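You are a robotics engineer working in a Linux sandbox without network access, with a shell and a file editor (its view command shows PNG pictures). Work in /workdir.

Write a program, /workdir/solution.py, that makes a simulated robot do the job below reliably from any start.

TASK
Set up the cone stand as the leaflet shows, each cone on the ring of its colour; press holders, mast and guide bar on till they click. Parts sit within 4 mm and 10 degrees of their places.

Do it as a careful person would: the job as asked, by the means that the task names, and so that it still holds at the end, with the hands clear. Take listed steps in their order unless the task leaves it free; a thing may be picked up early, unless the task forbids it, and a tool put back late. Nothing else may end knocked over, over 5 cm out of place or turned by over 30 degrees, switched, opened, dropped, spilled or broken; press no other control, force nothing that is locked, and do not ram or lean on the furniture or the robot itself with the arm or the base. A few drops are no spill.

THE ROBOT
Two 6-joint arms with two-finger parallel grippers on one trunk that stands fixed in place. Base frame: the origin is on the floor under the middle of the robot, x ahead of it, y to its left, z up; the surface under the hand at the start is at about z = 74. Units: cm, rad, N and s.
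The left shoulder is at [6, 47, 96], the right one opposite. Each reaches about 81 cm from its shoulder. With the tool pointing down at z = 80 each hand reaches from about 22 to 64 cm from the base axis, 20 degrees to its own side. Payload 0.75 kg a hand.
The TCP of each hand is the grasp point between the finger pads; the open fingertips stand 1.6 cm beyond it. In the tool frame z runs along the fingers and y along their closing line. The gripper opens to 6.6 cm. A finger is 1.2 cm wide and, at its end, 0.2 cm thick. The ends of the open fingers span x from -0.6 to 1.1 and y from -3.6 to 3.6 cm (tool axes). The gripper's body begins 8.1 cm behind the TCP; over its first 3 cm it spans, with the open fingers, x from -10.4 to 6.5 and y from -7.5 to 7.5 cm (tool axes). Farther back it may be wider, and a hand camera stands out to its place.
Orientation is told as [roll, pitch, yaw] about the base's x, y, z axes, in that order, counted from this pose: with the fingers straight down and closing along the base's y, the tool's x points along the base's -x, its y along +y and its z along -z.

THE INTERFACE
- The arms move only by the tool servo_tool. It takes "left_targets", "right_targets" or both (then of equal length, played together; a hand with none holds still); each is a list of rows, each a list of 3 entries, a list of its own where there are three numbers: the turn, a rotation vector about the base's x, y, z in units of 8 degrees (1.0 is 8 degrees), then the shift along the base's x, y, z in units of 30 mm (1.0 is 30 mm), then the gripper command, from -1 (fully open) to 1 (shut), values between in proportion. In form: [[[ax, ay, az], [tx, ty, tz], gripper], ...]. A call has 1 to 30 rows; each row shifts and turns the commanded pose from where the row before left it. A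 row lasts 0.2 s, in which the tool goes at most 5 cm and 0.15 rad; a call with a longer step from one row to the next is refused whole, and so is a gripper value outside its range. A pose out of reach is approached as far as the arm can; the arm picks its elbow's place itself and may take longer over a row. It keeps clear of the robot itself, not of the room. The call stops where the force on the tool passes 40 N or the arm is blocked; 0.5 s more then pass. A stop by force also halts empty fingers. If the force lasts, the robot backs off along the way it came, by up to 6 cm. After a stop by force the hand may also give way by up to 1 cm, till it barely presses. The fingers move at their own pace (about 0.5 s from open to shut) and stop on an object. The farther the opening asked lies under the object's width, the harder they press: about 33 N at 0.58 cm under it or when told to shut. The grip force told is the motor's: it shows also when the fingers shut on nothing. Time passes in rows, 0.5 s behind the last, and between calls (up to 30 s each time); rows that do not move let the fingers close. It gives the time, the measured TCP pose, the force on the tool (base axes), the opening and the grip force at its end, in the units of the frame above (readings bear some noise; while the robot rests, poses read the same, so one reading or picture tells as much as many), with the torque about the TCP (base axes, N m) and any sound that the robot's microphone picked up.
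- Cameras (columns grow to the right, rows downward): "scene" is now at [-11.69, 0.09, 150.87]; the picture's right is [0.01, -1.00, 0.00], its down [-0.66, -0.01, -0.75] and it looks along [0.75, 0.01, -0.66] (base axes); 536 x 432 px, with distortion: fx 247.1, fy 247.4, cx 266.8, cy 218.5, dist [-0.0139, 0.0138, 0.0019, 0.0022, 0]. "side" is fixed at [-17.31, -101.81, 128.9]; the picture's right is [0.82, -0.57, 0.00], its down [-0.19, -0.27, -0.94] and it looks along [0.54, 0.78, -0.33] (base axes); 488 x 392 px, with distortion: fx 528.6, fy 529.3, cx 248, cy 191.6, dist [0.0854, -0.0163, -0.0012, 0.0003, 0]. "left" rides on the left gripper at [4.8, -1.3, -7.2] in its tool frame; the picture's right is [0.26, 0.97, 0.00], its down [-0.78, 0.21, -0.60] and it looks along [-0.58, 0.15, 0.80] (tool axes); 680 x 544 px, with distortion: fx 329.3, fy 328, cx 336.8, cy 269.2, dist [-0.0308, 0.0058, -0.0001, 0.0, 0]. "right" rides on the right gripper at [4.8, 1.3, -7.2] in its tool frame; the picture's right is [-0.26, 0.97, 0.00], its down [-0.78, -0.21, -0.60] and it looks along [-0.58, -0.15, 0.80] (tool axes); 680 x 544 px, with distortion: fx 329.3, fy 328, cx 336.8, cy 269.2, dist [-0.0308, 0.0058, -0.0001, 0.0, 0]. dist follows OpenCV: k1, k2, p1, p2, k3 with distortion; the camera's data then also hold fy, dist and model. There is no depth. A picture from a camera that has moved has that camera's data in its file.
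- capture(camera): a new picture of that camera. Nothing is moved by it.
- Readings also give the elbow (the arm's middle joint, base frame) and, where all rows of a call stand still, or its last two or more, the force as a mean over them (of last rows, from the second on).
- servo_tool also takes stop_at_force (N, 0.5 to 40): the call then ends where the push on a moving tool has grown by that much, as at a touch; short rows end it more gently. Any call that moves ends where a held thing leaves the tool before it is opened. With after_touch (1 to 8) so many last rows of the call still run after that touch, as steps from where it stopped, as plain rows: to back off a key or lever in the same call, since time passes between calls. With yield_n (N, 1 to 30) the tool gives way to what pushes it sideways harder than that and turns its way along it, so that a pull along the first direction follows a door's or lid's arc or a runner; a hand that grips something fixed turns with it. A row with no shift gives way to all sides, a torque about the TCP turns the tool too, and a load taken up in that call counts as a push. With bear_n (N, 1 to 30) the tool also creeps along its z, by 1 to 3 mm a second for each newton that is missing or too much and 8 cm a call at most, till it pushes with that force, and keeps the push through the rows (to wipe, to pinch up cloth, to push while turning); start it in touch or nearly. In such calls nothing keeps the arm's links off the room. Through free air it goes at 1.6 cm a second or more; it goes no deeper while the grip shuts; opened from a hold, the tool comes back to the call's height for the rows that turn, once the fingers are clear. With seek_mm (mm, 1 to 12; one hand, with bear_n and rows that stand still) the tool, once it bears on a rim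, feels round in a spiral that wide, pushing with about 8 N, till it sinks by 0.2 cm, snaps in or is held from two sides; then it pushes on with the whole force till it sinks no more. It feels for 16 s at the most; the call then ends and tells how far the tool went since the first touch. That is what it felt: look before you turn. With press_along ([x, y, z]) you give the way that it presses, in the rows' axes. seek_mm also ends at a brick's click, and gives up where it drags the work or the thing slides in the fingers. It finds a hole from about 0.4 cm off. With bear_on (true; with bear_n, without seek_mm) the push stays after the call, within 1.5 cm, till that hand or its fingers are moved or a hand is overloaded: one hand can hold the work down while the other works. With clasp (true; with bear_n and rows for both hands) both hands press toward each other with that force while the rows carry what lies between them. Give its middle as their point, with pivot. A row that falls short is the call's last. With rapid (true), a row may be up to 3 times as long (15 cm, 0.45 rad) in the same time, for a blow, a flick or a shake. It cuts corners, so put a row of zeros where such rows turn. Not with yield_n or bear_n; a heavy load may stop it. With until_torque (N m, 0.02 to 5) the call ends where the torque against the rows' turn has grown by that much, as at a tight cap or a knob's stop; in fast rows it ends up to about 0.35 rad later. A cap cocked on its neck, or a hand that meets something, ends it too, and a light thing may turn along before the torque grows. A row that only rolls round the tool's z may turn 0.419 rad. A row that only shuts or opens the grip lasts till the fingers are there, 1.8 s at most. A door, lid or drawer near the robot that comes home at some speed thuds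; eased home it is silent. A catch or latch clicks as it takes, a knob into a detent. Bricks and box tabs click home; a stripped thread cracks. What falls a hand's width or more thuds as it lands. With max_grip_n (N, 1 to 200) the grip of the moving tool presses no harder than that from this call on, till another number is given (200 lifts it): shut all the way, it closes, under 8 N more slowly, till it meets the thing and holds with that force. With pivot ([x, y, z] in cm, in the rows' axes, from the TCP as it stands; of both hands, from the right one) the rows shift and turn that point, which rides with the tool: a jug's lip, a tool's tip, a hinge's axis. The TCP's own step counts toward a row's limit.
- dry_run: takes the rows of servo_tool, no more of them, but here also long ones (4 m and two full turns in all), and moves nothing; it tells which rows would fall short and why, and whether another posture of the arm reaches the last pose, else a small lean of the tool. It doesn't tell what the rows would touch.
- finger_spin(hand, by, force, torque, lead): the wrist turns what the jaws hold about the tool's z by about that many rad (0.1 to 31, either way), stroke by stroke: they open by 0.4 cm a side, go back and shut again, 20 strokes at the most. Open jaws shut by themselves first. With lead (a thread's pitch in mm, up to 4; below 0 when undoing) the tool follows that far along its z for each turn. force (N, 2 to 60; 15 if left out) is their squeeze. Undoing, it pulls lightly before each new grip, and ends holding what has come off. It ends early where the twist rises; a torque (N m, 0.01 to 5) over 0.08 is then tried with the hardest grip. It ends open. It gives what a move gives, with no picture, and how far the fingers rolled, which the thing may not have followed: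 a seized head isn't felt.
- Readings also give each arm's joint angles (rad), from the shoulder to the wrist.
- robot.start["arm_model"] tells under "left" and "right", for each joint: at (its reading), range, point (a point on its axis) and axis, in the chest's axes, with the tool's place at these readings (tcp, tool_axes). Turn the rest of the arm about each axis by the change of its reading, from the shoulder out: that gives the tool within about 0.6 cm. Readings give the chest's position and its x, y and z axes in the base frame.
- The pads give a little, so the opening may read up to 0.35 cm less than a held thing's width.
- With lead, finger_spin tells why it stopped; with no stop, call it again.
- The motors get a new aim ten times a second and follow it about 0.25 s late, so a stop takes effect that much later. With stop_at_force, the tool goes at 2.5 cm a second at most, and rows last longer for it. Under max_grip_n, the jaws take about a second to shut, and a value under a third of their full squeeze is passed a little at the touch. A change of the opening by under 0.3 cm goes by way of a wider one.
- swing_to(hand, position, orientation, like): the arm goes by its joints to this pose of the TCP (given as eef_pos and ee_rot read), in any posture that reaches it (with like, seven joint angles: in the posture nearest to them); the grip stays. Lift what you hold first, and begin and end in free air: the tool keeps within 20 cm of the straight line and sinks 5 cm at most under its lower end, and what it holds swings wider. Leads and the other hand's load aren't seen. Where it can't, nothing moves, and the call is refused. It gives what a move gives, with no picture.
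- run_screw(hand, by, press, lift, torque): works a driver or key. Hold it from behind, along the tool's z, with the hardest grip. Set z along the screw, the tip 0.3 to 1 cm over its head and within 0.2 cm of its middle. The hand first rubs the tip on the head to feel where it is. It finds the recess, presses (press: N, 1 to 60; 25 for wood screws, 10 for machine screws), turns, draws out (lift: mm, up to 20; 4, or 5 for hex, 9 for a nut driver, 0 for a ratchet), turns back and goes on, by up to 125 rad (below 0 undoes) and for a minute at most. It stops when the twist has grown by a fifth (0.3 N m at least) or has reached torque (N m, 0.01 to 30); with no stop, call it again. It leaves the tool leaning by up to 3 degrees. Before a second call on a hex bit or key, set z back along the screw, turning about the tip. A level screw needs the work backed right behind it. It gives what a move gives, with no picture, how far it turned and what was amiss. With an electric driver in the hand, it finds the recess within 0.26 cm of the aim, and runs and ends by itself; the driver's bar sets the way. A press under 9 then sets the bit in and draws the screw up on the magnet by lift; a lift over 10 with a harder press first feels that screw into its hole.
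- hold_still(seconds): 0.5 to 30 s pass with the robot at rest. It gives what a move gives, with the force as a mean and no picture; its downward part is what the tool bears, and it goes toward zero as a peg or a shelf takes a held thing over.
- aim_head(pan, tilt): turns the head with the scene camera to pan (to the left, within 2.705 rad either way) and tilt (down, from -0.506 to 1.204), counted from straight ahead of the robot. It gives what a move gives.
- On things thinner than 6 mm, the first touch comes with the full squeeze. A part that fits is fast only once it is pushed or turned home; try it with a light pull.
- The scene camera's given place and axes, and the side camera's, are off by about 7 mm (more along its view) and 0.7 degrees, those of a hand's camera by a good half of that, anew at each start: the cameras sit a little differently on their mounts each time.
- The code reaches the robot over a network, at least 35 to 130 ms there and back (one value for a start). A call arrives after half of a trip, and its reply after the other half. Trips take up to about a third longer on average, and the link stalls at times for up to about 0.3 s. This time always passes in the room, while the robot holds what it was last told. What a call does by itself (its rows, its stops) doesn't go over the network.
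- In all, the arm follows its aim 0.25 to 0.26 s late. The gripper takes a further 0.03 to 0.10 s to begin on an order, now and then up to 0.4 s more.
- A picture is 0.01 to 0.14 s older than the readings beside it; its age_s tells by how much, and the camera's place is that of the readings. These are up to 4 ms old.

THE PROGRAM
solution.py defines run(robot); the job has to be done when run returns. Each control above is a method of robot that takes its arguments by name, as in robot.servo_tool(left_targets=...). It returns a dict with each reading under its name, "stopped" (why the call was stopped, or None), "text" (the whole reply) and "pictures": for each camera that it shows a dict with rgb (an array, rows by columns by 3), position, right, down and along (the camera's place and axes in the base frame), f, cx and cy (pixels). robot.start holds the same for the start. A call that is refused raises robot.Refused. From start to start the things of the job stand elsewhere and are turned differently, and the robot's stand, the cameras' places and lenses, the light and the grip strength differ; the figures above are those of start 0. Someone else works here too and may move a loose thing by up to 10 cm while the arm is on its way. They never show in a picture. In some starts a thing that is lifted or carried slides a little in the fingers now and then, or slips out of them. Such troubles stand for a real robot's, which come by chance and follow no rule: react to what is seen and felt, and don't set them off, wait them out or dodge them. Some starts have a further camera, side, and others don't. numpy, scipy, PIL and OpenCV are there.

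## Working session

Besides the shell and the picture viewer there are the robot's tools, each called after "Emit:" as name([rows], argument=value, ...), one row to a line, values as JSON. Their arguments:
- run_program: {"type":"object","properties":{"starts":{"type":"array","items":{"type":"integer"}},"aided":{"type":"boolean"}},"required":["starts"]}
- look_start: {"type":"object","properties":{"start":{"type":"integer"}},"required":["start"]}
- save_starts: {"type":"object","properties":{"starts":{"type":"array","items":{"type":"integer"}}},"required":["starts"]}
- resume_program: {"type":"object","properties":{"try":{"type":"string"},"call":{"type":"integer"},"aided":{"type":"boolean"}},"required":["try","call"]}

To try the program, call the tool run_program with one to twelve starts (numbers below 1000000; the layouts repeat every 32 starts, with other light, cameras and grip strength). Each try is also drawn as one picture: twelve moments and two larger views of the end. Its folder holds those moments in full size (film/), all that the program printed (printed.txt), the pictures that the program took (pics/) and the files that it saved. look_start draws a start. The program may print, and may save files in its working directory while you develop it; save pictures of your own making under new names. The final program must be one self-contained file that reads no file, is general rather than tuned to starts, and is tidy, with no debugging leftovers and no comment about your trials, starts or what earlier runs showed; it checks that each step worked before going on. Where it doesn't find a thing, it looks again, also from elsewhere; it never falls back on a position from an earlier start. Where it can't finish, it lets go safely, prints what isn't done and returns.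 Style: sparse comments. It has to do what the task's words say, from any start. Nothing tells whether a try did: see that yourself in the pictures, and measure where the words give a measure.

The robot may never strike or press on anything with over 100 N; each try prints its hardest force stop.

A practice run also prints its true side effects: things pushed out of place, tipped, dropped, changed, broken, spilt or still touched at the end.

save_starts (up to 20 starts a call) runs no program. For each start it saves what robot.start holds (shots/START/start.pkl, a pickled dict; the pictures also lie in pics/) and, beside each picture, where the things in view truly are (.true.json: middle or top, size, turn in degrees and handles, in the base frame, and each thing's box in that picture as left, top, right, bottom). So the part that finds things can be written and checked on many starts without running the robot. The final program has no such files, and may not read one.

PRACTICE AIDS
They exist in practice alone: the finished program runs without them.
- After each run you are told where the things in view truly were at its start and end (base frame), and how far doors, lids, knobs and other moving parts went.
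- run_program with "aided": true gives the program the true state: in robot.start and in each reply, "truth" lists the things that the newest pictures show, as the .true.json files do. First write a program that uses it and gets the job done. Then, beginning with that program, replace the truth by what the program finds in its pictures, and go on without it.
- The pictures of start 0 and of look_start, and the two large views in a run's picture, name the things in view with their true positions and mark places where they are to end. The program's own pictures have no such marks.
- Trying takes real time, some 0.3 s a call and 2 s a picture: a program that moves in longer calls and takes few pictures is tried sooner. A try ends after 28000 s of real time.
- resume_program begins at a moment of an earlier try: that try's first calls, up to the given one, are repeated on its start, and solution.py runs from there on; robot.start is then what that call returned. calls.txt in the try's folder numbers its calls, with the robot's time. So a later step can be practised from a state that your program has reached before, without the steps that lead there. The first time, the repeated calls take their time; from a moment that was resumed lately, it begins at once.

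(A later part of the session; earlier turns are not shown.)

```bash
cd /workdir && cat src/i_job.py
```

```text
# ---------------------------------------------------------------- the job

PATIENCE = 7


class Job(Rig):
    def __init__(self, robot):
        super().__init__(robot)
        for cone, y in zip(self.cones, PIN_Y.values()):
            cone.seat = pose([0, y, 0.28])
        self.mast.seat, self.bar.seat = pose([0, 0, 0.2]), pose([0, 0, 0.2 + MAST_LENGTH - TIP_LENGTH])
        self.stages = [self.holders, self.cones, [self.mast], [self.bar]]
        self.current, self.offered = None, set()

    def seat(self, part):
        return self.errors.frame() @ part.seat

    def offset(self, part):
        return part.T[:3, 3] - self.seat(part)[:3, 3]

    def raised(self, part, height, aside=(0, 0)):
        """The tool's pose that has the part so far above its seat."""
        return shifted(self.seat(part), np.r_[aside, height]) @ inv(part.local)

    def clicked(self):
        return any(word in sound for sound in self.left.heard for word in ("snap", "click"))

    def wishes(self, arm, part):
        return rate_seats(self.room, arm, part, self.seat(part)).max(1)

    def choose_holder(self):
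        """Pairs the loose holders with the free pins, and gives the one that is easiest to fit."""
        holders = [h for h in self.holders if not h.fitted]
        seats = [pose(y * EY) for y in PIN_Y.values() if not any(h.fitted and h.seat[1, 3] == y for h in self.holders)]
        scores = np.full((len(holders), len(seats)), -10.0)
        for arm in self.arms:
            here = np.array([rate_picks(self.room, arm, h).max(1) for h in holders])
            there = np.array([rate_seats(self.room, arm, holders[0], self.errors.frame() @ s).max(1) for s in seats])
            scores = np.maximum(scores, (here[:, None] + there).max(2))
        scores -= [[np.linalg.norm(h.middle - apply(self.errors.frame(), s[:3, 3])) / 100 for s in seats] for h in holders]
        i, j = max(zip(*linear_sum_assignment(scores, maximize=True)), key=lambda pair: scores[pair])
        holders[i].seat = seats[j]
        return holders[i]

    def choose_cone(self):
        """The cone that the others, once fitted, would hamper most."""
        cones = [c for c in self.cones if not c.fitted]

        def hampered(cone):
            others = [(c.kind.solids, self.seat(c)) for c in cones if c is not cone]
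            here, scores = np.array([rate_picks(self.room, arm, cone).max(1) for arm in self.arms]), []
            for more in ([], others):
                there = np.array([rate_seats(self.room, arm, cone, self.seat(cone), more).max(1) for arm in self.arms])
                scores.append(max((here + there).max(), here.max() + there.max() - 2.5, -1))
            return 1.05 * scores[0] - scores[1] - 0.02 * abs(cone.seat[1, 3])

        return max(cones, key=hampered)

    def choose_grip(self, part):
        """The arm and grip that get a part to its seat: at once, by way of the other hand, or with a stop between."""
        kind, options = part.kind, []
        there = {arm: self.wishes(arm, part) for arm in self.arms}
        here = {arm: rate_picks(self.room, arm, part) for arm in self.arms}
        for arm in self.arms:
            here[arm] += 0.2 * min(part.mishaps, 4) * self.room.random.normal(size=here[arm].shape)
            for scores in (here[arm] + there[arm][:, None], here[arm] - 10):
                options += [(scores[g, k], arm, g, k) for g, k in best_first(scores, 1)]
        for arm in self.arms if kind is not HOLDER_KIND else ():
            for g, in best_first(np.where(kind.firm, here[arm].max(1), -np.inf), 48):
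                k = here[arm][g].argmax()
                if here[arm][g, k] + there[arm.other].max() - 2 > max(option[0] for option in options) + 0.2:
                    plan = plan_handover(self.room, arm, part, kind.turns[k] @ kind.grips[g], there[arm.other])
                    if plan:
                        options.append((here[arm][g, k] + there[arm.other][plan[2]] - 2, arm, g, k))
        if not options:
            return None
        score, arm, g, k = max(options, key=lambda option: option[0])
        return score, arm, kind.turns[k] @ kind.grips[g]

    def take(self, arm, part, grip):
        """Grips a part, lying or held out, after a look from close by. False if it has to be planned anew."""
        kind, planned = part.kind, part.T @ grip
        giver = part.bearer if part.bearer in self.arms else None
        arm.opening = kind.wide
        self.travel(arm, arm.solve(backed(planned, BACK)))
        view = self.look(arm, part)
        if view.found.get(part) is False and part.mishaps < 3:
            if giver:
                raise Trouble(f"{part.name} wasn't seen in the other hand")
            part.mishaps += 1
            self.lose(part)
        if self.room.unsure:
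            self.identify(view, arm)
        if not part.known:
            return False
        goal = part.T @ grip
        miss = np.linalg.norm(between(planned, goal).reshape(2, 3), axis=1)
        way = arm.solve(np.array([backed(goal, d) for d in (0, 2, 4.5)]))
        if self.room.clearance(arm, way, arm.gap, self.room.obstacles([part])).min() < -0.4 \
                or (miss > ([2.5, 20 * DEG] if giver else [1.2, 10 * DEG])).any():
            return False
        self.slide(arm, backed(goal, 4.5), backed(goal, 1.2))
        self.slide(arm, goal, pace=0.6, free=kind.is_firm(grip))
        if arm.settle(goal, 0.3, 2) > 1.0:
            raise Trouble(f"the hand didn't get to {part.name}")
        arm.grip(0)
        if arm.gap < 0.25:
            arm.grip(kind.wide)
            if not giver:
                self.lose(part)
            raise Trouble(f"the hand missed {part.name}")
        part.put(part.T, arm)
        part.local[1, 3] -= apply(part.local, apply(grip, PINCH))[1]
        part.blur(0.25, 3)
        arm.load = part
        if giver:
            giver.load = None
            giver.grip(kind.wide)
            self.slide(giver, backed(giver.tool(), 5))
        else:
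            self.slide(arm, shifted(arm.tool(), (kind.entry + 2 if part in self.offered else 4.5) * EZ))
        self.offered.discard(part)
        self.check(arm, True)
        return True

    def pick(self, part):
        """Takes a part, or else a neighbour that is in the way of the fingers."""
        choice = self.choose_grip(part)
        if choice:
            _, arm, grip = choice
            self.park(arm.other)
            return self.take(arm, part, grip)
        near = [p for p in self.parts if p.loose and p is not part and distances([(p.kind.solids, p.T)], part.middle, 20) < 9]
        for other in sorted(near, key=lambda p: np.linalg.norm(p.middle - part.middle)):
            for arm in self.arms:
                for g, k in best_first(rate_picks(self.room, arm, other), 1):
                    self.park(arm.other)
                    return self.take(arm, other, other.kind.turns[k] @ other.kind.grips[g])
        self.lose(part)
        raise Trouble(f"no grip on {part.name}")

    def release(self, arm, part, T, bearer=None):
        arm.send([arm.q] * 2)
        arm.grip(max(part.kind.narrow, min(arm.gap + 1.5, OPEN)))
        arm.load = None
        part.put(T, bearer)
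        self.slide(arm, backed(arm.tool(), 4.5), pace=0.8)

    def set_down(self, arm, part):
        """Puts a part down in a free place, if possible one from which it can go straight to its seat."""
        there = {a: self.wishes(a, part) for a in self.arms} if part is self.current else {arm: np.zeros(1)}
        held, rests = part.local, plan_rests(self.room, arm, part, max(there, key=lambda a: there[a].max() + (a is arm)))
        if not rests:
            raise Trouble(f"no place to put {part.name} down")

        def worth(T):
            part.put(T)
            return max((rate_picks(self.room, a, part) + there[a][:, None]).max() for a in there)

        T = max(rests, key=worth)
        part.bearer, part.local = arm, held
        self.park(arm.other)
        self.travel(arm, arm.solve(shifted(T @ inv(held), 4 * EZ)))
        self.look(arm)
        self.slide(arm, shifted(T @ inv(part.local), 0.8 * EZ))
        self.slide(arm, shifted(T @ inv(part.local), -0.25 * EZ), pace=0.4, free=False)
        part.blur(0.3, 3)
        self.release(arm, part, T)

    def hand_over(self, giver, part):
        """Passes a part to the other hand so that it can be fitted from there. False if there is no such way."""
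        kind, taker = part.kind, giver.other
        if kind is HOLDER_KIND or not kind.is_firm(inv(part.local)):
            return False
        self.park(taker)
        plan = plan_handover(self.room, giver, part, inv(part.local), self.wishes(taker, part))
        if plan is None and np.isfinite(self.wishes(giver, part)).any():
            plan = plan_handover(self.room, giver, part, inv(part.local), np.where(kind.firm, kind.likings, -np.inf))
        if plan is None:
            return False
        _, q, g, k = plan
        self.travel(giver, q)
        self.look(giver)
        if not self.take(taker, part, kind.turns[k] @ kind.grips[g]):
            raise Trouble(f"{part.name} wasn't where the other hand expected it")
        return True

    def watch(self, arm, part):
        """Brings the free hand's camera before the place where the part meets its seat."""
        B, mouth = self.errors.frame(), self.seat(part)[:3, 3] + part.kind.entry * EZ
        points = mouth + np.concatenate([ring(0.7, z, n=4) for z in (-0.5, 1, 2.5)])
        if part is self.bar:
            along = (1, 0.8 * arm.side, 0)
        else:
            along = (1, 0.15 * arm.side, -0.55)
            rings = sorted(PIN_Y.values(), key=lambda y: abs(y - part.seat[1, 3]))[:2]
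            points = np.r_[points, apply(B, np.concatenate([ring(3.4, 0, y, 6) for y in rings]))]
        lowered = arm.other.solve(self.raised(part, 0))
        self.travel(arm, self.viewpoint(arm, points, 17, along, 3, lowered))

    def aligned(self, arm, part):
        """Looks at the held part and its seat. False unless both were seen."""
        if part is not self.bar:
            view = self.look(arm)
            return bool(view.base and view.found.get(part))
        self.settle_in(self.mast)
        self.mast.blur(0.3, 0.2)
        view = self.look(arm, self.mast)
        if view.found[self.mast]:
            part.seat[:2, 3] = apply(self.mast.local, MAST_LENGTH * EZ)[:2]
        return bool(view.found[self.mast] and view.found.get(part))

    def centre(self, arm, part, height, aside, within):
        self.slide(arm, self.raised(part, height, aside), pace=0.6)
        for _ in range(3):
            miss = self.offset(part) - np.r_[aside, height]
            if np.hypot(*miss[:2]) < within and abs(miss[2]) < 0.25:
                break
            self.check(arm, arm.follow([arm.solve(shifted(arm.tool(), -miss))]))

    def enter(self, arm, part):
        """Brings the part over its seat and into the mouth of it, with the other hand's camera to help at need."""
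        kind, eye = part.kind, arm
        self.travel(arm, arm.solve(self.raised(part, kind.entry + 2)))
        seen = self.aligned(arm, part) and kind.round and part.mishaps < 2
        for aside in ((0, 0), (0, 0), (0, 0), (0.2, 0), (-0.2, 0), (0, 0.2), (0, -0.2)):
            for _ in range(0 if seen else 2):
                eye = arm.other
                self.watch(eye, part)
                if self.aligned(eye, part):
                    break
            if self.base_lost:
                raise Trouble("the base isn't where it was")
            self.offered.add(part)
            self.base_touched = True
            self.centre(arm, part, kind.entry + 0.45, aside, 0.12)
            self.slide(arm, self.raised(part, max(kind.entry - 1.1, 0.1), aside), pace=0.3, free=False)
            self.errors.doubt_base(0.2, 0.5)
            if self.clicked():
                return
            self.aligned(eye, part)
            miss = self.offset(part)
            if miss[2] < kind.entry - 0.45 and np.hypot(*miss[:2]) < 0.7 and kind.differ(part.T[:3, :3], self.seat(part)[:3, :3]) < 12 * DEG:
                return
            self.slide(arm, shifted(arm.tool(), (kind.entry + 1.2 - miss[2]) * EZ), pace=0.6, free=False)
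            seen = eye is not arm and self.aligned(eye, part)
        raise Trouble(f"{part.name} didn't find its seat")

    def press(self, arm, part):
        """Pushes straight down, harder each time, till the part clicks or, if it has no catch, is home."""
        home = arm.solve(self.raised(part, 0))
        for force in (4, 8, 13, 19, 26) if part.kind.clicks else (3, 7):
            if self.clicked() or (not part.kind.clicks and self.offset(part)[2] < 0.15):
                return
            strain = arm.strain(-force * EZ, part.T[:3, 3])
            aim = home + strain + np.clip(2 * strain, -arm.play, arm.play)
            self.check(arm, arm.send(list(np.linspace(arm.aim, aim, 4)[1:]) + [aim]))

    def insert(self, arm, part):
        kind = part.kind
        self.park(arm.other)
        arm.heard.clear()
        try:
            self.enter(arm, part)
            if not self.clicked():
                self.slide(arm, self.raised(part, 0.3 * kind.clicks), pace=0.45, free=False)
                self.press(arm, part)
        except Trouble:
            if not (kind.clicks and self.clicked()):
                raise
        self.errors.doubt_base(*((0.5, 1.2) if kind.clicks else (0.2, 0.5)))
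        if kind.clicks and not self.clicked():
            raise Trouble(f"{part.name} didn't click")
        part.fitted = kind.clicks
        self.release(arm, part, self.seat(part), self.errors)
        self.settle_in(part)
        if not (kind.clicks or self.inspect(part, arm)):
            raise Trouble(f"{part.name} doesn't sit right")

    def settle_in(self, part):
        part.put(self.seat(part), self.errors)
        part.cov = None
        part.blur(0.1, 0.7)

    def inspect(self, part, arm=None):
        """Looks at a seat. A part found there is fitted if it is a cone that sits right, and else counts as loose."""
        part.fitted = False
        seat = self.seat(part)
        for attempt in range(0 if arm else 1, 3):
            self.settle_in(part)
            if attempt:
                arm = self.arms[(seat[1, 3] < 0) ^ (attempt > 1)]
                self.park(arm.other)
                view = self.view(arm, apply(seat, part.kind.shell[::2, :3]), 14 + part.kind.length / 2, (1, 0.3 * arm.side, -0.5), part)
            else:
                view = self.look(arm, part)
            miss = self.offset(part)
            if view.found[part] and not part.kind.clicks and np.hypot(*miss[:2]) < 0.55 and miss[2] < 0.4 \
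                    and angle(part.T[:3, 2], EZ) < 7 * DEG:
                self.settle_in(part)
                part.fitted = True
                return True
            if view.found[part] and attempt:
                part.put(part.T)
                return False
        self.offered.discard(part)
        self.lose(part)
        return False

    def deliver(self, arm, part):
        """Does the next thing with a held part."""
        if part is not self.current:
            return self.set_down(arm, part)
        self.look(arm)
        turn = best_turn(self.room, arm, part, self.seat(part)) if part.kind.is_firm(inv(part.local)) else None
        if turn is not None:
            part.seat = part.seat @ turn
            self.insert(arm, part)
        elif not self.hand_over(arm, part):
            self.set_down(arm, part)

    def withdraw(self, arm):
        """Gets a hand out of a tight place after a step has failed."""
        if arm.load and arm.gap < 0.25:
            self.lose(arm.load)
        part, T = arm.load, arm.tool()
        grip, shell = (inv(part.local), part.kind.shell) if part else (None, None)
        if self.room.clearance(arm, arm.q[None], arm.gap, self.room.bodies([part]), grip, shell)[0] > 1:
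            return
        if not part and arm.gap < 3:
            arm.grip(3)
        for way in [backed(T, 6)] * (part is None) + [shifted(T, 6 * EZ), shifted(T, 4 * EZ)]:
            if arm.ease(arm.solve(way)) > -0.25:
                arm.follow(arm.line(way, 0.8), free=False)
                return

    def review(self):
        """Checks that the cones are still on; their place is all that holds them."""
        scene = self.overview()
        for cone in self.cones:
            if filled(scene, cone.pieces, cone.T, self.hiders(None, cone)) < 0.6:
                self.inspect(cone)
        for arm in self.arms:
            self.park(arm)
        return all(cone.fitted for cone in self.cones)

    def step(self):
        """Does the next thing that is due. True when all is done."""
        stage = next((stage for stage in self.stages if not all(p.fitted for p in stage)), None)
        holding = [arm for arm in self.arms if arm.load]
        gone = [part for part in self.offered if not part.known]
        if self.room.board is None or self.base_lost:
            self.find_base()
        elif holding:
            self.deliver(holding[0], holding[0].load)
        elif gone:
            self.inspect(gone[0])
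        elif stage is None:
            return self.review()
        elif self.room.unsure or not all(part.known for part in stage):
            self.search(stage)
        else:
            self.current = self.choose_holder() if stage is self.holders else self.choose_cone() if stage is self.cones else stage[0]
            self.pick(self.current)
        return False

    def work(self):
        for arm in self.arms:
            self.calibrate(arm)
        failures = 0
        for _ in range(110):
            count = sum(part.fitted for part in self.parts)
            try:
                if self.step():
                    return
                failures *= sum(part.fitted for part in self.parts) <= count
            except Exception as trouble:
                print("Trouble:", trouble)
                failures += 1
                if self.current:
                    self.current.mishaps += 1
                for arm in self.arms:
                    self.withdraw(arm)
                if failures > PATIENCE:
                    return

    def finish(self):
        """Puts down what is still held and takes the hands away."""
        self.current = None
        for arm in self.arms:
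            for _ in range(3):
                try:
                    if arm.load:
                        self.set_down(arm, arm.load)
                    self.park(arm)
                    break
                except Exception as trouble:
                    print("Trouble:", trouble)
                    self.withdraw(arm)


def run(robot):
    job = Job(robot)
    try:
        job.work()
    finally:
        job.finish()
    undone = [part.name for part in job.parts if not part.fitted]
    print("Not fitted: " + ", ".join(undone) if undone else "The cone stand is set up.")
```

```bash
cd /workdir && cat src/h_job.py src/g_find.py
```

```text
# ---------------------------------------------------------------- seeing and moving

class Rig:
    """Both arms with their cameras, and what they know of the room."""

    def __init__(self, robot):
        self.robot, self.errors = robot, Errors()
        self.left, self.right = self.arms = [Arm(robot, name, self.errors) for name in ("left", "right")]
        self.left.other, self.right.other, self.right.heard = self.right, self.left, self.left.heard
        self.holders = [Part("a holder", HOLDER_KIND, HOLDER, "dark") for _ in COLOURS]
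        self.cones = [Part(f"the {colour} cone", CONE_KIND, cone_model(colour), colour) for colour in COLOURS]
        self.mast, self.bar = Part("the mast", MAST_KIND, MAST, "steel"), Part("the guide bar", BAR_KIND, BAR, "dark")
        self.parts = self.holders + self.cones + [self.mast, self.bar]
        self.room = Room(self.errors, self.parts)
        self.head_error, self.head_gain = pose(), 1.0
        self.base_touched = self.base_lost = False

    def lose(self, part):
        for arm in self.arms:
            if arm.load is part:
                arm.load = None
        part.forget()
        self.room.unsure = True

    def hiders(self, arm=None, but=None):
        things = [(p.pieces, p.T) for p in self.parts if p.known and p is not but]
        things += [(a.cover(), a.tool()) for a in self.arms if a is not arm]
        return things + [(BASE + BASE_BODY, self.errors.frame())] * (but is not None)

    def unseen(self, view, arm, look):
        """Masks what is no table, or shows something known that might be taken for a part of that look."""
        mask = view.blank()
        alike = [p for p in BASE if p.look in (look, "any", "darker")] + BASE_BODY * (look in ("steel", "odd"))
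        things = [(alike, self.errors.frame()), (LEAFLET, self.room.leaflet), (PLATFORM, self.head_error)]
        for pieces, T in things + [(p.pieces, p.T) for p in self.parts if p.known]:
            view.paint(mask, pieces, T)
        for a in self.arms:
            for centre, radius in list(zip(*self.room.standing(a)))[-7 if a is arm else 0:]:
                if view.depth(centre) > radius:
                    at, size = view.project(centre).clip(-9e3, 9e3), (radius + 1) * view.K[0, 0] / view.depth(centre)
                    cv2.circle(mask, at.astype(int).tolist(), int(size), 1, -1)
        pixels = np.stack(np.meshgrid(np.arange(0, view.width, 4), np.arange(0, view.height, 4)), -1)
        x, y, _ = apply(inv(self.room.board), view.at_height(pixels, TABLE_Z)).T
        beside = ((x < -19.3) | (x > 60) | (np.abs(y) > 67)).astype(np.uint8).reshape(pixels.shape[:2])
        beside = cv2.resize(beside, None, fx=4, fy=4)[:view.height, :view.width]
        return grown(mask, 0.3 * view.K[0, 0] / (view.eye[2] - BOARD_Z) + 1.5) | view.blocked | beside

    def shift_room(self, D):
        """Keeps the room in step with a better idea of where the untouched base stands."""
        self.room.board, self.room.leaflet, self.head_error = D @ self.room.board, D @ self.room.leaflet, D @ self.head_error
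        for part in self.parts:
            if part.loose:
                part.put(D @ part.T)

    def sight_base(self, arm, view):
        """Learns from the base in a hand's picture. None if too little of it should show."""
        B, others = self.errors.frame(), self.hiders(arm)
        X = outline(view, BASE, B, others)[0]
        if len(X) < 60:
            return None
        cov = moved_cov(self.errors.base_cov(arm), B[:3, :3] @ X.mean(0))
        reach = np.clip(3 * np.sqrt(np.trace(cov[:3, :3])) * view.K[0, 0] / view.depth(apply(B, X.mean(0))), 6, 75)
        for reach in (reach, 50) if reach < 30 else (reach,):
            start = best_shift(view, BASE, B, others, reach) if reach > 8 else B
            steps = (20, 14, 9, 5, 3, 2, 2) if reach > 20 else (7, 4, 2, 2)
            fit = fit_model([view], BASE, start, spread(2, 4), others, steps, B)
            if fit.support > 0.55 and fit.count > 45:
                learnt = self.errors.learn(arm, fit)
                if not learnt and fit.support > 0.7 and fit.count > 100:
                    self.base_touched = True
                    self.errors.doubt_base(1.5, 5)
                    self.errors.moved_far(arm)
                    learnt = self.errors.learn(arm, fit)
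                if not self.base_touched:
                    self.shift_room(self.errors.frame() @ inv(B))
                view.T = arm.tool() @ arm.mount
                return learnt
        self.base_lost = self.base_lost or (len(X) > 250 and fit.support < 0.35)
        return False

    def measure(self, part, view, arm, doubts):
        """Fits a part, allowing for ever more doubt (cm, degrees). None if too little of it should show."""
        T, others = part.T, self.hiders(arm, part)
        X = outline(view, part.pieces, T, others)[0]
        if len(X) < 25:
            return None
        axes, lever, best = np.kron(np.eye(2), T[:3, :3]), X.mean(0), Fit(T, None)
        for shift, twist in doubts:
            cov = part.cov + moved_cov(np.linalg.inv(spread(shift, twist)), -lever)
            reach = 2 * np.sqrt(np.trace(moved_cov(cov, lever)[:3, :3])) * view.K[0, 0] / view.depth(apply(T, lever))
            fit = search_model(view, part.pieces, T, np.linalg.inv(axes @ cov @ axes.T), others, np.clip(reach, 4, 60))
            if fit.support > best.support + 0.08 and filled(view, part.pieces, fit.T, others) > 0.4:
                best = fit
            if best.support > 0.7:
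                break
        if best.support < 0.45 or best.count < 18:
            if part.loose and len(X) > 40 and filled(view, part.pieces, T, others) < 0.2:
                self.lose(part)
            return False
        part.put(best.T, part.bearer)
        part.cov = axes.T @ np.linalg.inv(best.info) @ axes
        return True

    def look(self, arm, *wanted):
        """Takes a hand's picture and learns from it; its found tells which parts were about where expected."""
        view = arm.capture()
        view.base, view.found = self.sight_base(arm, view), {}
        for part in self.parts:
            if part.known and part.bearer is arm:
                view.found[part] = self.measure(part, view, arm, [(0.05, 0.7), (0.3, 4), (0.8, 12)])
            elif part.known and (part in wanted or part.bearer is arm.other):
                view.found[part] = self.measure(part, view, arm, [(0.3, 2), (0.9, 10)])
            elif part.loose and view.depth(part.middle) < 35:
                view.found[part] = self.measure(part, view, arm, [(0.25 if view.base else 0.5, 1.5)])
        return view

    def check(self, arm, went):
        if arm.load and arm.gap < 0.25:
            part = arm.load
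            self.lose(part)
            raise Trouble(f"{part.name} slipped out of the hand")
        if not went:
            raise Trouble(f"the {arm.name} arm was stopped: {arm.reply['stopped'] or 'out of reach'}")

    def travel(self, arm, goal):
        chain = self.room.route(arm, goal)
        if chain is None:
            raise Trouble(f"no free way for the {arm.name} arm")
        path = []
        for a, b in zip(chain, chain[1:]):
            count = int(np.abs((b - a) * [1.5, 1.5, 1.2, 0.8, 0.8, 0.6]).max() / (0.07 if arm.load else 0.1)) + 3
            ramp = np.cumsum(np.minimum(np.minimum(np.arange(count), np.arange(count)[::-1]) + 1, 3))
            path += list(a + (b - a) * (ramp / ramp[-1])[:, None])
        went = arm.follow(path)
        if np.abs(chain[-1] - chain[0]).max() > 0.12:
            self.errors.moved_far(arm)
        self.check(arm, went)

    def slide(self, arm, *goals, pace=1.2, **options):
        """Goes along straight lines through the poses."""
        path = np.concatenate([arm.line(b, pace, a) for a, b in zip((None,) + goals, goals)])
        if arm.ease(path).min() < min(arm.ease(arm.q), -0.25) - 0.05 or np.abs(np.diff(path, axis=0)).max(initial=0) > 0.5:
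            raise Trouble(f"the {arm.name} arm can't reach")
        self.check(arm, arm.follow(path, **options))

    def park(self, arm):
        if np.abs(arm.q - PARKED).max() > 0.1:
            arm.opening = 0 if arm.load else OPEN
            self.travel(arm, PARKED)

    def viewpoint(self, arm, points, distance, along, insist=1.0, later=None):
        arm.opening = 0 if arm.load else OPEN
        q = plan_view(self.room, arm, points, distance, np.array(along, float), insist, later)
        if q is None:
            raise Trouble(f"no place for the {arm.name} camera")
        return q

    def view(self, arm, points, distance, along, *wanted):
        self.travel(arm, self.viewpoint(arm, points, distance, along))
        return self.look(arm, *wanted)

    def calibrate(self, arm):
        """Finds how the hand's camera truly sits, trying again before another background if need be."""
        pic = self.robot.start.get("pictures", {}).get(arm.name)
        for waist in (0.3, 0, 0.6, None):
            view = View(pic or self.robot.capture(camera=arm.name)["pictures"][arm.name])
            arm.mount, support = find_mount(view, arm.told, arm.gap)
            if support > 0.6 or waist is None:
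                break
            pic = None
            self.travel(arm, PARKED + [waist, 0, 0, 0, 0, 0])

    def overview(self, tilt=0.88):
        """The head camera's picture, with the arms out of the way."""
        for arm in self.arms[::-1]:
            self.park(arm)
        self.robot.aim_head(pan=0, tilt=tilt)
        view = View(self.robot.capture(camera="scene")["pictures"]["scene"], self.head_gain)
        view.T = self.head_error @ view.read
        return view

    def find_base(self):
        """Finds the base anywhere, and at first the board and the leaflet too; then both hands look at it."""
        for tilt in (0.88, 0.7, 1.05):
            view = self.overview(tilt)
            B = guess_base(view)
            if B is not None:
                break
        else:
            raise Trouble("the base wasn't found")
        B = fit_model([view], BASE, B, spread((1, 1, 0.05), (0.1, 0.1, 3)), (), (3, 2, 2)).T
        self.errors.place_base(B, 1.5, 1.5)
        if self.room.board is None:
            board = find_board(view, B)
            self.head_gain = colour_gain(view, board)
            self.room.leaflet, self.room.board = find_leaflet(view.regained(self.head_gain), board), board
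        else:
            self.base_touched = True
        self.base_lost, seen = False, 0
        for arm in self.arms:
            self.park(arm.other)
            for middle, distance, along in ((-9, 30, (0.3, 0.2 * arm.side, -1)), (-7, 19, (0.5, arm.side, -0.75))):
                points = np.concatenate([ring(3, 0, arm.side * middle + y, 5) for y in both(0.15 * distance)])
                view = self.view(arm, apply(self.errors.frame(), points), distance, along)
                seen += bool(view.base)
                if distance > 25:
                    arm.gain = colour_gain(view, self.room.board)
                    self.identify(view.regained(arm.gain), arm)
        if seen < 2:
            self.base_lost = True
            raise Trouble("the hands didn't see the base")

    def identify(self, view, arm):
        """Finds, in a hand's picture, the missing parts that it shows whole."""
        glimpsed = view.blank()
        for group in [[cone] for cone in self.cones] + [self.holders, [self.bar], [self.mast]]:
            missing = [part for part in group if not part.known]
            if not missing:
                continue
            part = missing[0]
            unseen = self.unseen(view, arm, part.look) | grown(glimpsed, 4)
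            for fit in find_part(view, self.room, part, self.hiders(arm, part), unseen, len(missing)):
                P = apply(fit.T, part.kind.shell[:, :3])
                shown = view.open_at(view.project(P), 6)
                whole = shown.mean() > 0.95 if part.kind.round else shown.mean() > 0.75 and shown[[0, 19]].all()
                if missing and whole and fit.support > 0.55 and fit.count > 22 and view.depth(P).mean() < 55:
                    missing[0].put(fit.T)
                    missing.pop(0).blur(0.35, 4)
                view.paint(glimpsed, part.pieces, fit.T)
        self.room.unsure = self.room.unsure and not all(part.known for part in self.parts)

    def search(self, needed):
        """Looks for missing parts where the head camera shows something, and for needed ones all over the table."""
        scene = self.overview()
        for attempt, (distance, lean) in enumerate(((28, 0.15), (22, -0.3), (33, 0.4))):
            self.room.unsure = True
            looked = np.zeros((1, 3))
            for _ in range(14):
                if all(part.known for part in (needed if attempt else self.parts)):
                    break
                clues = find_clues(scene, self.unseen(scene, None, "odd"))
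                if attempt == 2:
                    clues += [apply(self.room.board, ring(9, 1, y, 8) + x * EX) for y in (40, 14, -14, -40) for x in (-8, 14)]
                clues = [c for c in clues if np.linalg.norm(looked - c.mean(0), axis=1).min() > 3]
                if not clues:
                    break
                middle = self.errors.x[1]
                last = self.left if np.abs(self.left.q - PARKED).max() > 0.1 else self.right
                clue = next((c for c in clues if (c[:, 1].mean() - middle) * last.side < 8), clues[0])
                arm = last if (clue[:, 1].mean() - middle) * last.side < 8 else last.other
                looked = np.r_[looked, [clue.mean(0)]]
                self.park(arm.other)
                points = np.r_[clue, 1.3 * clue - 0.3 * clue.mean(0), ring(4, n=8) + clue.mean(0)]
                arm.opening = OPEN
                q = plan_view(self.room, arm, points, distance, np.array([lean, 0.2 * arm.side, -1]))
                if q is not None:
                    self.travel(arm, q)
                    self.identify(self.look(arm), arm)
        self.room.unsure = False
        for part in needed:
            if not part.known:
                raise Trouble(f"{part.name} wasn't found")


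# ---------------------------------------------------------------- finding things anywhere in a picture

BOARD_COLOUR = np.array([175, 140, 106])
LACKS = {"yellow": (-0.15, -0.05, 1), "green": (1, 0.5, 0.92), "red": (0.15, 0.93, 1), "blue": (1, 0.58, 0.08)}


def grown(mask, pixels):
    return cv2.dilate(mask, cv2.getStructuringElement(cv2.MORPH_ELLIPSE, (2 * int(pixels) + 1,) * 2))


def likeness_at(view, look, X):
    uv = view.project(X)
    return sample(view.likeness(look), uv) * view.open_at(uv)


def guess_base(view):
    """The pose in which the base's four colour rings, each with white round it, best match the picture."""
    step = 0.4
    xs, ys = np.arange(24, 82, step), np.arange(-45, 45, step)
    grid = np.stack([*np.meshgrid(xs, ys, indexing="ij"), np.full((len(xs), len(ys)), BASE_Z)], -1)
    plan, radius = np.log(sample(view.rgb, view.project(grid)) + 6), np.hypot(*np.mgrid[-11:12, -11:12]) * step

    def mean(image, inner, outer):
        band = ((radius > inner) & (radius < outer)).astype(np.float32)
        return cv2.filter2D(image, -1, band / band.sum())

    lack = mean(plan, 3.7, 4.4) - mean(plan, 2.4, 3.1)
    white = mean(likeness_at(view, "white", grid), 3.7, 4.4) * soft(np.linalg.norm(lack, axis=-1), 0.02, 0.15)
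    rings = {colour: white * soft(unit(lack) @ unit(np.array(LACKS[colour])), 0.85, 0.97) for colour in COLOURS}
    best = 1.1, None
    for yaw in np.arange(-180, 180, 2) * DEG:
        total = sum(np.roll(rings[colour], np.round([y * np.sin(yaw) / step, -y * np.cos(yaw) / step]).astype(int), (0, 1))
                    for colour, y in PIN_Y.items())
        total = cv2.GaussianBlur(total, (0, 0), 1.5)
        if total.max() > best[0]:
            best = total.max(), pose(grid.reshape(-1, 3)[total.argmax()], about(2, yaw))
    return best[1]


def colour_gain(view, board):
    """Gains that give the bare board its usual colour in this camera."""
    uv = view.project(apply(board, block(np.arange(-13, 14.0), np.r_[-29:-16, 17:30], [0])))
    uv = uv[view.open_at(uv)]
    if len(uv) < 100:
        return view.gain
    colours = sample(view.rgb, uv[None])[0]
    colours = colours[np.abs(np.log(colours + 6) - np.median(np.log(colours + 6), 0)).max(1) < 0.2]
    return view.gain * BOARD_COLOUR / np.median(colours, 0) if len(colours) > 60 else view.gain


def find_board(view, base):
    """The board that the base stands on."""
    T = base @ pose([-5.5, 0, BOARD_Z - BASE_Z])
    fit = fit_model([view], BOARD, T, spread((2, 2, 0.05), (0.1, 0.1, 3)), [(BASE_BODY, base)], (12, 8, 5, 3, 2))
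    return fit.T if fit.support > 0.6 and np.linalg.norm(between(T, fit.T)[:3]) > 2 else T


def find_leaflet(view, board):
    """The leaflet's pose, by its white face against the table."""
    x, y, yaw = (a.ravel() for a in np.meshgrid(np.arange(12, 45, 1.5), np.arange(-30, 31, 1.5), np.arange(-40, 41, 5) * DEG))
    T = board @ pose(np.c_[x, y, np.full(len(x), TABLE_Z - BOARD_Z)], about(2, yaw) @ about(1, LEAFLET_LEAN))
    rim = lambda d: np.r_[block([0], np.linspace(-18, 18, 7), (d, 29.7 - d)), block([0], both(21 - d), (4, 11, 18, 25))]
    inside, outside = (likeness_at(view, "white", apply(T, rim(d))).mean(1) for d in (1, -2))
    best = np.argmax(inside - outside)
    if inside[best] - outside[best] < 0.2:
        raise Trouble("the leaflet wasn't found")
    return fit_model([view], LEAFLET, T[best], spread((2, 2, 0.1), (0.3, 1, 5)), (), (6, 4, 2)).T


def filled(view, pieces, T, others):
    """How much of a model's visible face has its look."""
    X, _, K = outline(view, pieces, T, others)
    shares = []
    for k in np.unique(K):
        look = pieces[k].look
        if look in COLOURS + ("dark",):
            inner = apply(T, 0.6 * X[K == k] + 0.4 * pieces[k].points.mean(0))
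            inner = inner[in_sight(view, inner, [([p for p in pieces if p.look != look], T), *others])]
            shares += list(sample(view.likeness(look), view.project(inner)[None])[0]) if len(inner) else []
    return np.mean(shares) if len(shares) > 8 else 0.5


def marked(view, pieces, T):
    """From -1 to 1: whether the holes that face the camera show."""
    shown = []
    for piece in pieces:
        if piece.look == "darker":
            middle = piece.points.mean(0)
            inner, outer = (view.project(apply(T, middle + k * (piece.points - middle))) for k in (0.5, 1.25 + 0.3 / np.ptp(piece.points[:, 0])))
            if unit(view.eye - apply(T, middle)) @ T[:3, :3] @ piece.facing > 0.3 and view.open_at(outer).all():
                inner, outer = (sample(view.likeness("level"), uv[None]).mean() for uv in (inner, outer))
                shown.append(2 * soft(outer - inner, 0.05, 0.3) - 1)
    return np.mean(shown) if shown else 0.0


def resting(room, part, R, eye, sight):
    """The pose with this turn in which the part has its middle on a line of sight and lies on the ground."""
    P, height = (np.concatenate([p.points for p in part.pieces]) - part.kind.middle) @ R.T, BOARD_Z + 2
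    for _ in range(3):
        middle = eye + sight * (height - eye[2]) / min(sight[2], -1e-3)
        height = (room.ground(middle + P) - P[:, 2]).max()
    middle = eye + sight * (height - eye[2]) / min(sight[2], -1e-3)
    return pose(middle - R @ part.kind.middle, R)


def match_shape(view, room, part, evidence, spot):
    """The poses, with their likings, in which a part that rests near a spot best covers the evidence."""
    kind = part.kind
    body = [p for p in part.pieces if p.facing is None and p.look != "grey"]
    small, cut = view.patch(spot, 1.05 * kind.length + 1, min(45 / kind.length + 1.5, 7))
    evidence = cut(evidence)
    placed = lambda R, pixel: resting(room, part, R, view.eye, small.rays(pixel)[0])

    def match(R, liking, pixel):
        shape = cv2.erode(small.paint(small.blank(), body, placed(R, pixel)), np.ones((2, 2)))
        u, v, w, h = cv2.boundingRect(shape)
        if not w:
            return -np.inf, 0, R, liking, pixel
        sums = cv2.matchTemplate(evidence, shape[v:v + h, u:u + w].astype(np.float32), cv2.TM_CCORR)
        _, most, _, at = cv2.minMaxLoc(sums)
        return most * liking, most / shape.sum(), R, liking, pixel + np.array(at) - [u, v]

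    score, chosen = lambda trial: trial[0], []
    for trial in sorted((match(R, liking, small.project(spot)) for R, liking in kind.rests), key=score, reverse=True):
        if len(chosen) < 5 and all(kind.differ(trial[2], other[2]) > 0.24 for other in chosen):
            chosen.append(trial)
    chosen = [max((match(about(2, a * DEG) @ R, liking, pixel) for a in (-3.5, -1.7, 0, 1.7, 3.5)), key=score)
              for _, _, R, liking, pixel in chosen]
    most = max(map(score, chosen))
    return [(placed(R, pixel), liking) for covered, share, R, liking, pixel in chosen if covered > 0.7 * most and share > 0.25]


def find_part(view, room, part, others, unseen, count=1):
    """Fits of a part wherever it lies in the picture, best first. unseen masks what tells nothing."""
    kind, found = part.kind, []
    evidence = (view.likeness(part.look) * 1.7 - 0.7) * (unseen == 0)
    scale = view.K[0, 0] / (view.eye[2] - BOARD_Z)
    peaks = cv2.GaussianBlur(evidence, (0, 0), kind.width * scale / 4)
    for _ in range(count + 3):
        _, most, _, at = cv2.minMaxLoc(peaks)
        if most < 0.25 or sum(fit.support > 0.65 for fit in found) >= count:
            break
        fits = []
        for T, liking in match_shape(view, room, part, evidence, view.at_height(at, BOARD_Z + kind.width / 2)[0]):
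            cov = moved_cov(np.linalg.inv(spread((1, 1, 0.4 if kind.round else 1), 7)), -T[:3, :3] @ kind.middle)
            fit = fit_model([view], part.pieces, T, np.linalg.inv(cov), others, (np.clip(scale, 4, 14), 5, 3, 2, 2))
            if fit.count > 12 and fit.support > 0.45 and filled(view, part.pieces, fit.T, others) > 0.45:
                fits.append(((fit.support + 0.1 * marked(view, part.pieces, fit.T)) * liking * fit.count ** 0.3, fit))
        cv2.circle(peaks, at, int(max(kind.width, 5) * scale * 0.6), 0, -1)
        if fits:
            found.append(max(fits, key=lambda pair: pair[0])[1])
            taken = grown(view.paint(view.blank(), part.pieces, found[-1].T), 0.5 * scale + 1) > 0
            peaks[taken], evidence[taken] = 0, np.minimum(evidence[taken], 0)
    return sorted(found, key=lambda fit: -fit.support * fit.count ** 0.3)


def find_clues(view, unseen):
    """Points on the table round each patch that is unlike wood, the largest patch first."""
    odd = cv2.morphologyEx(((view.likeness("odd") > 0.5) & (unseen == 0)).astype(np.uint8), cv2.MORPH_CLOSE, np.ones((3, 3)))
    _, labels, stats, _ = cv2.connectedComponentsWithStats(odd)
    clues = []
    for k in 1 + np.argsort(-stats[1:, cv2.CC_STAT_AREA]):
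        pixels = np.argwhere(labels == k)[:, ::-1]
        if len(pixels) >= 14:
            clues.append(view.at_height(pixels[np.random.default_rng(0).permutation(len(pixels))[:24]], BOARD_Z + 2))
    return clues
```

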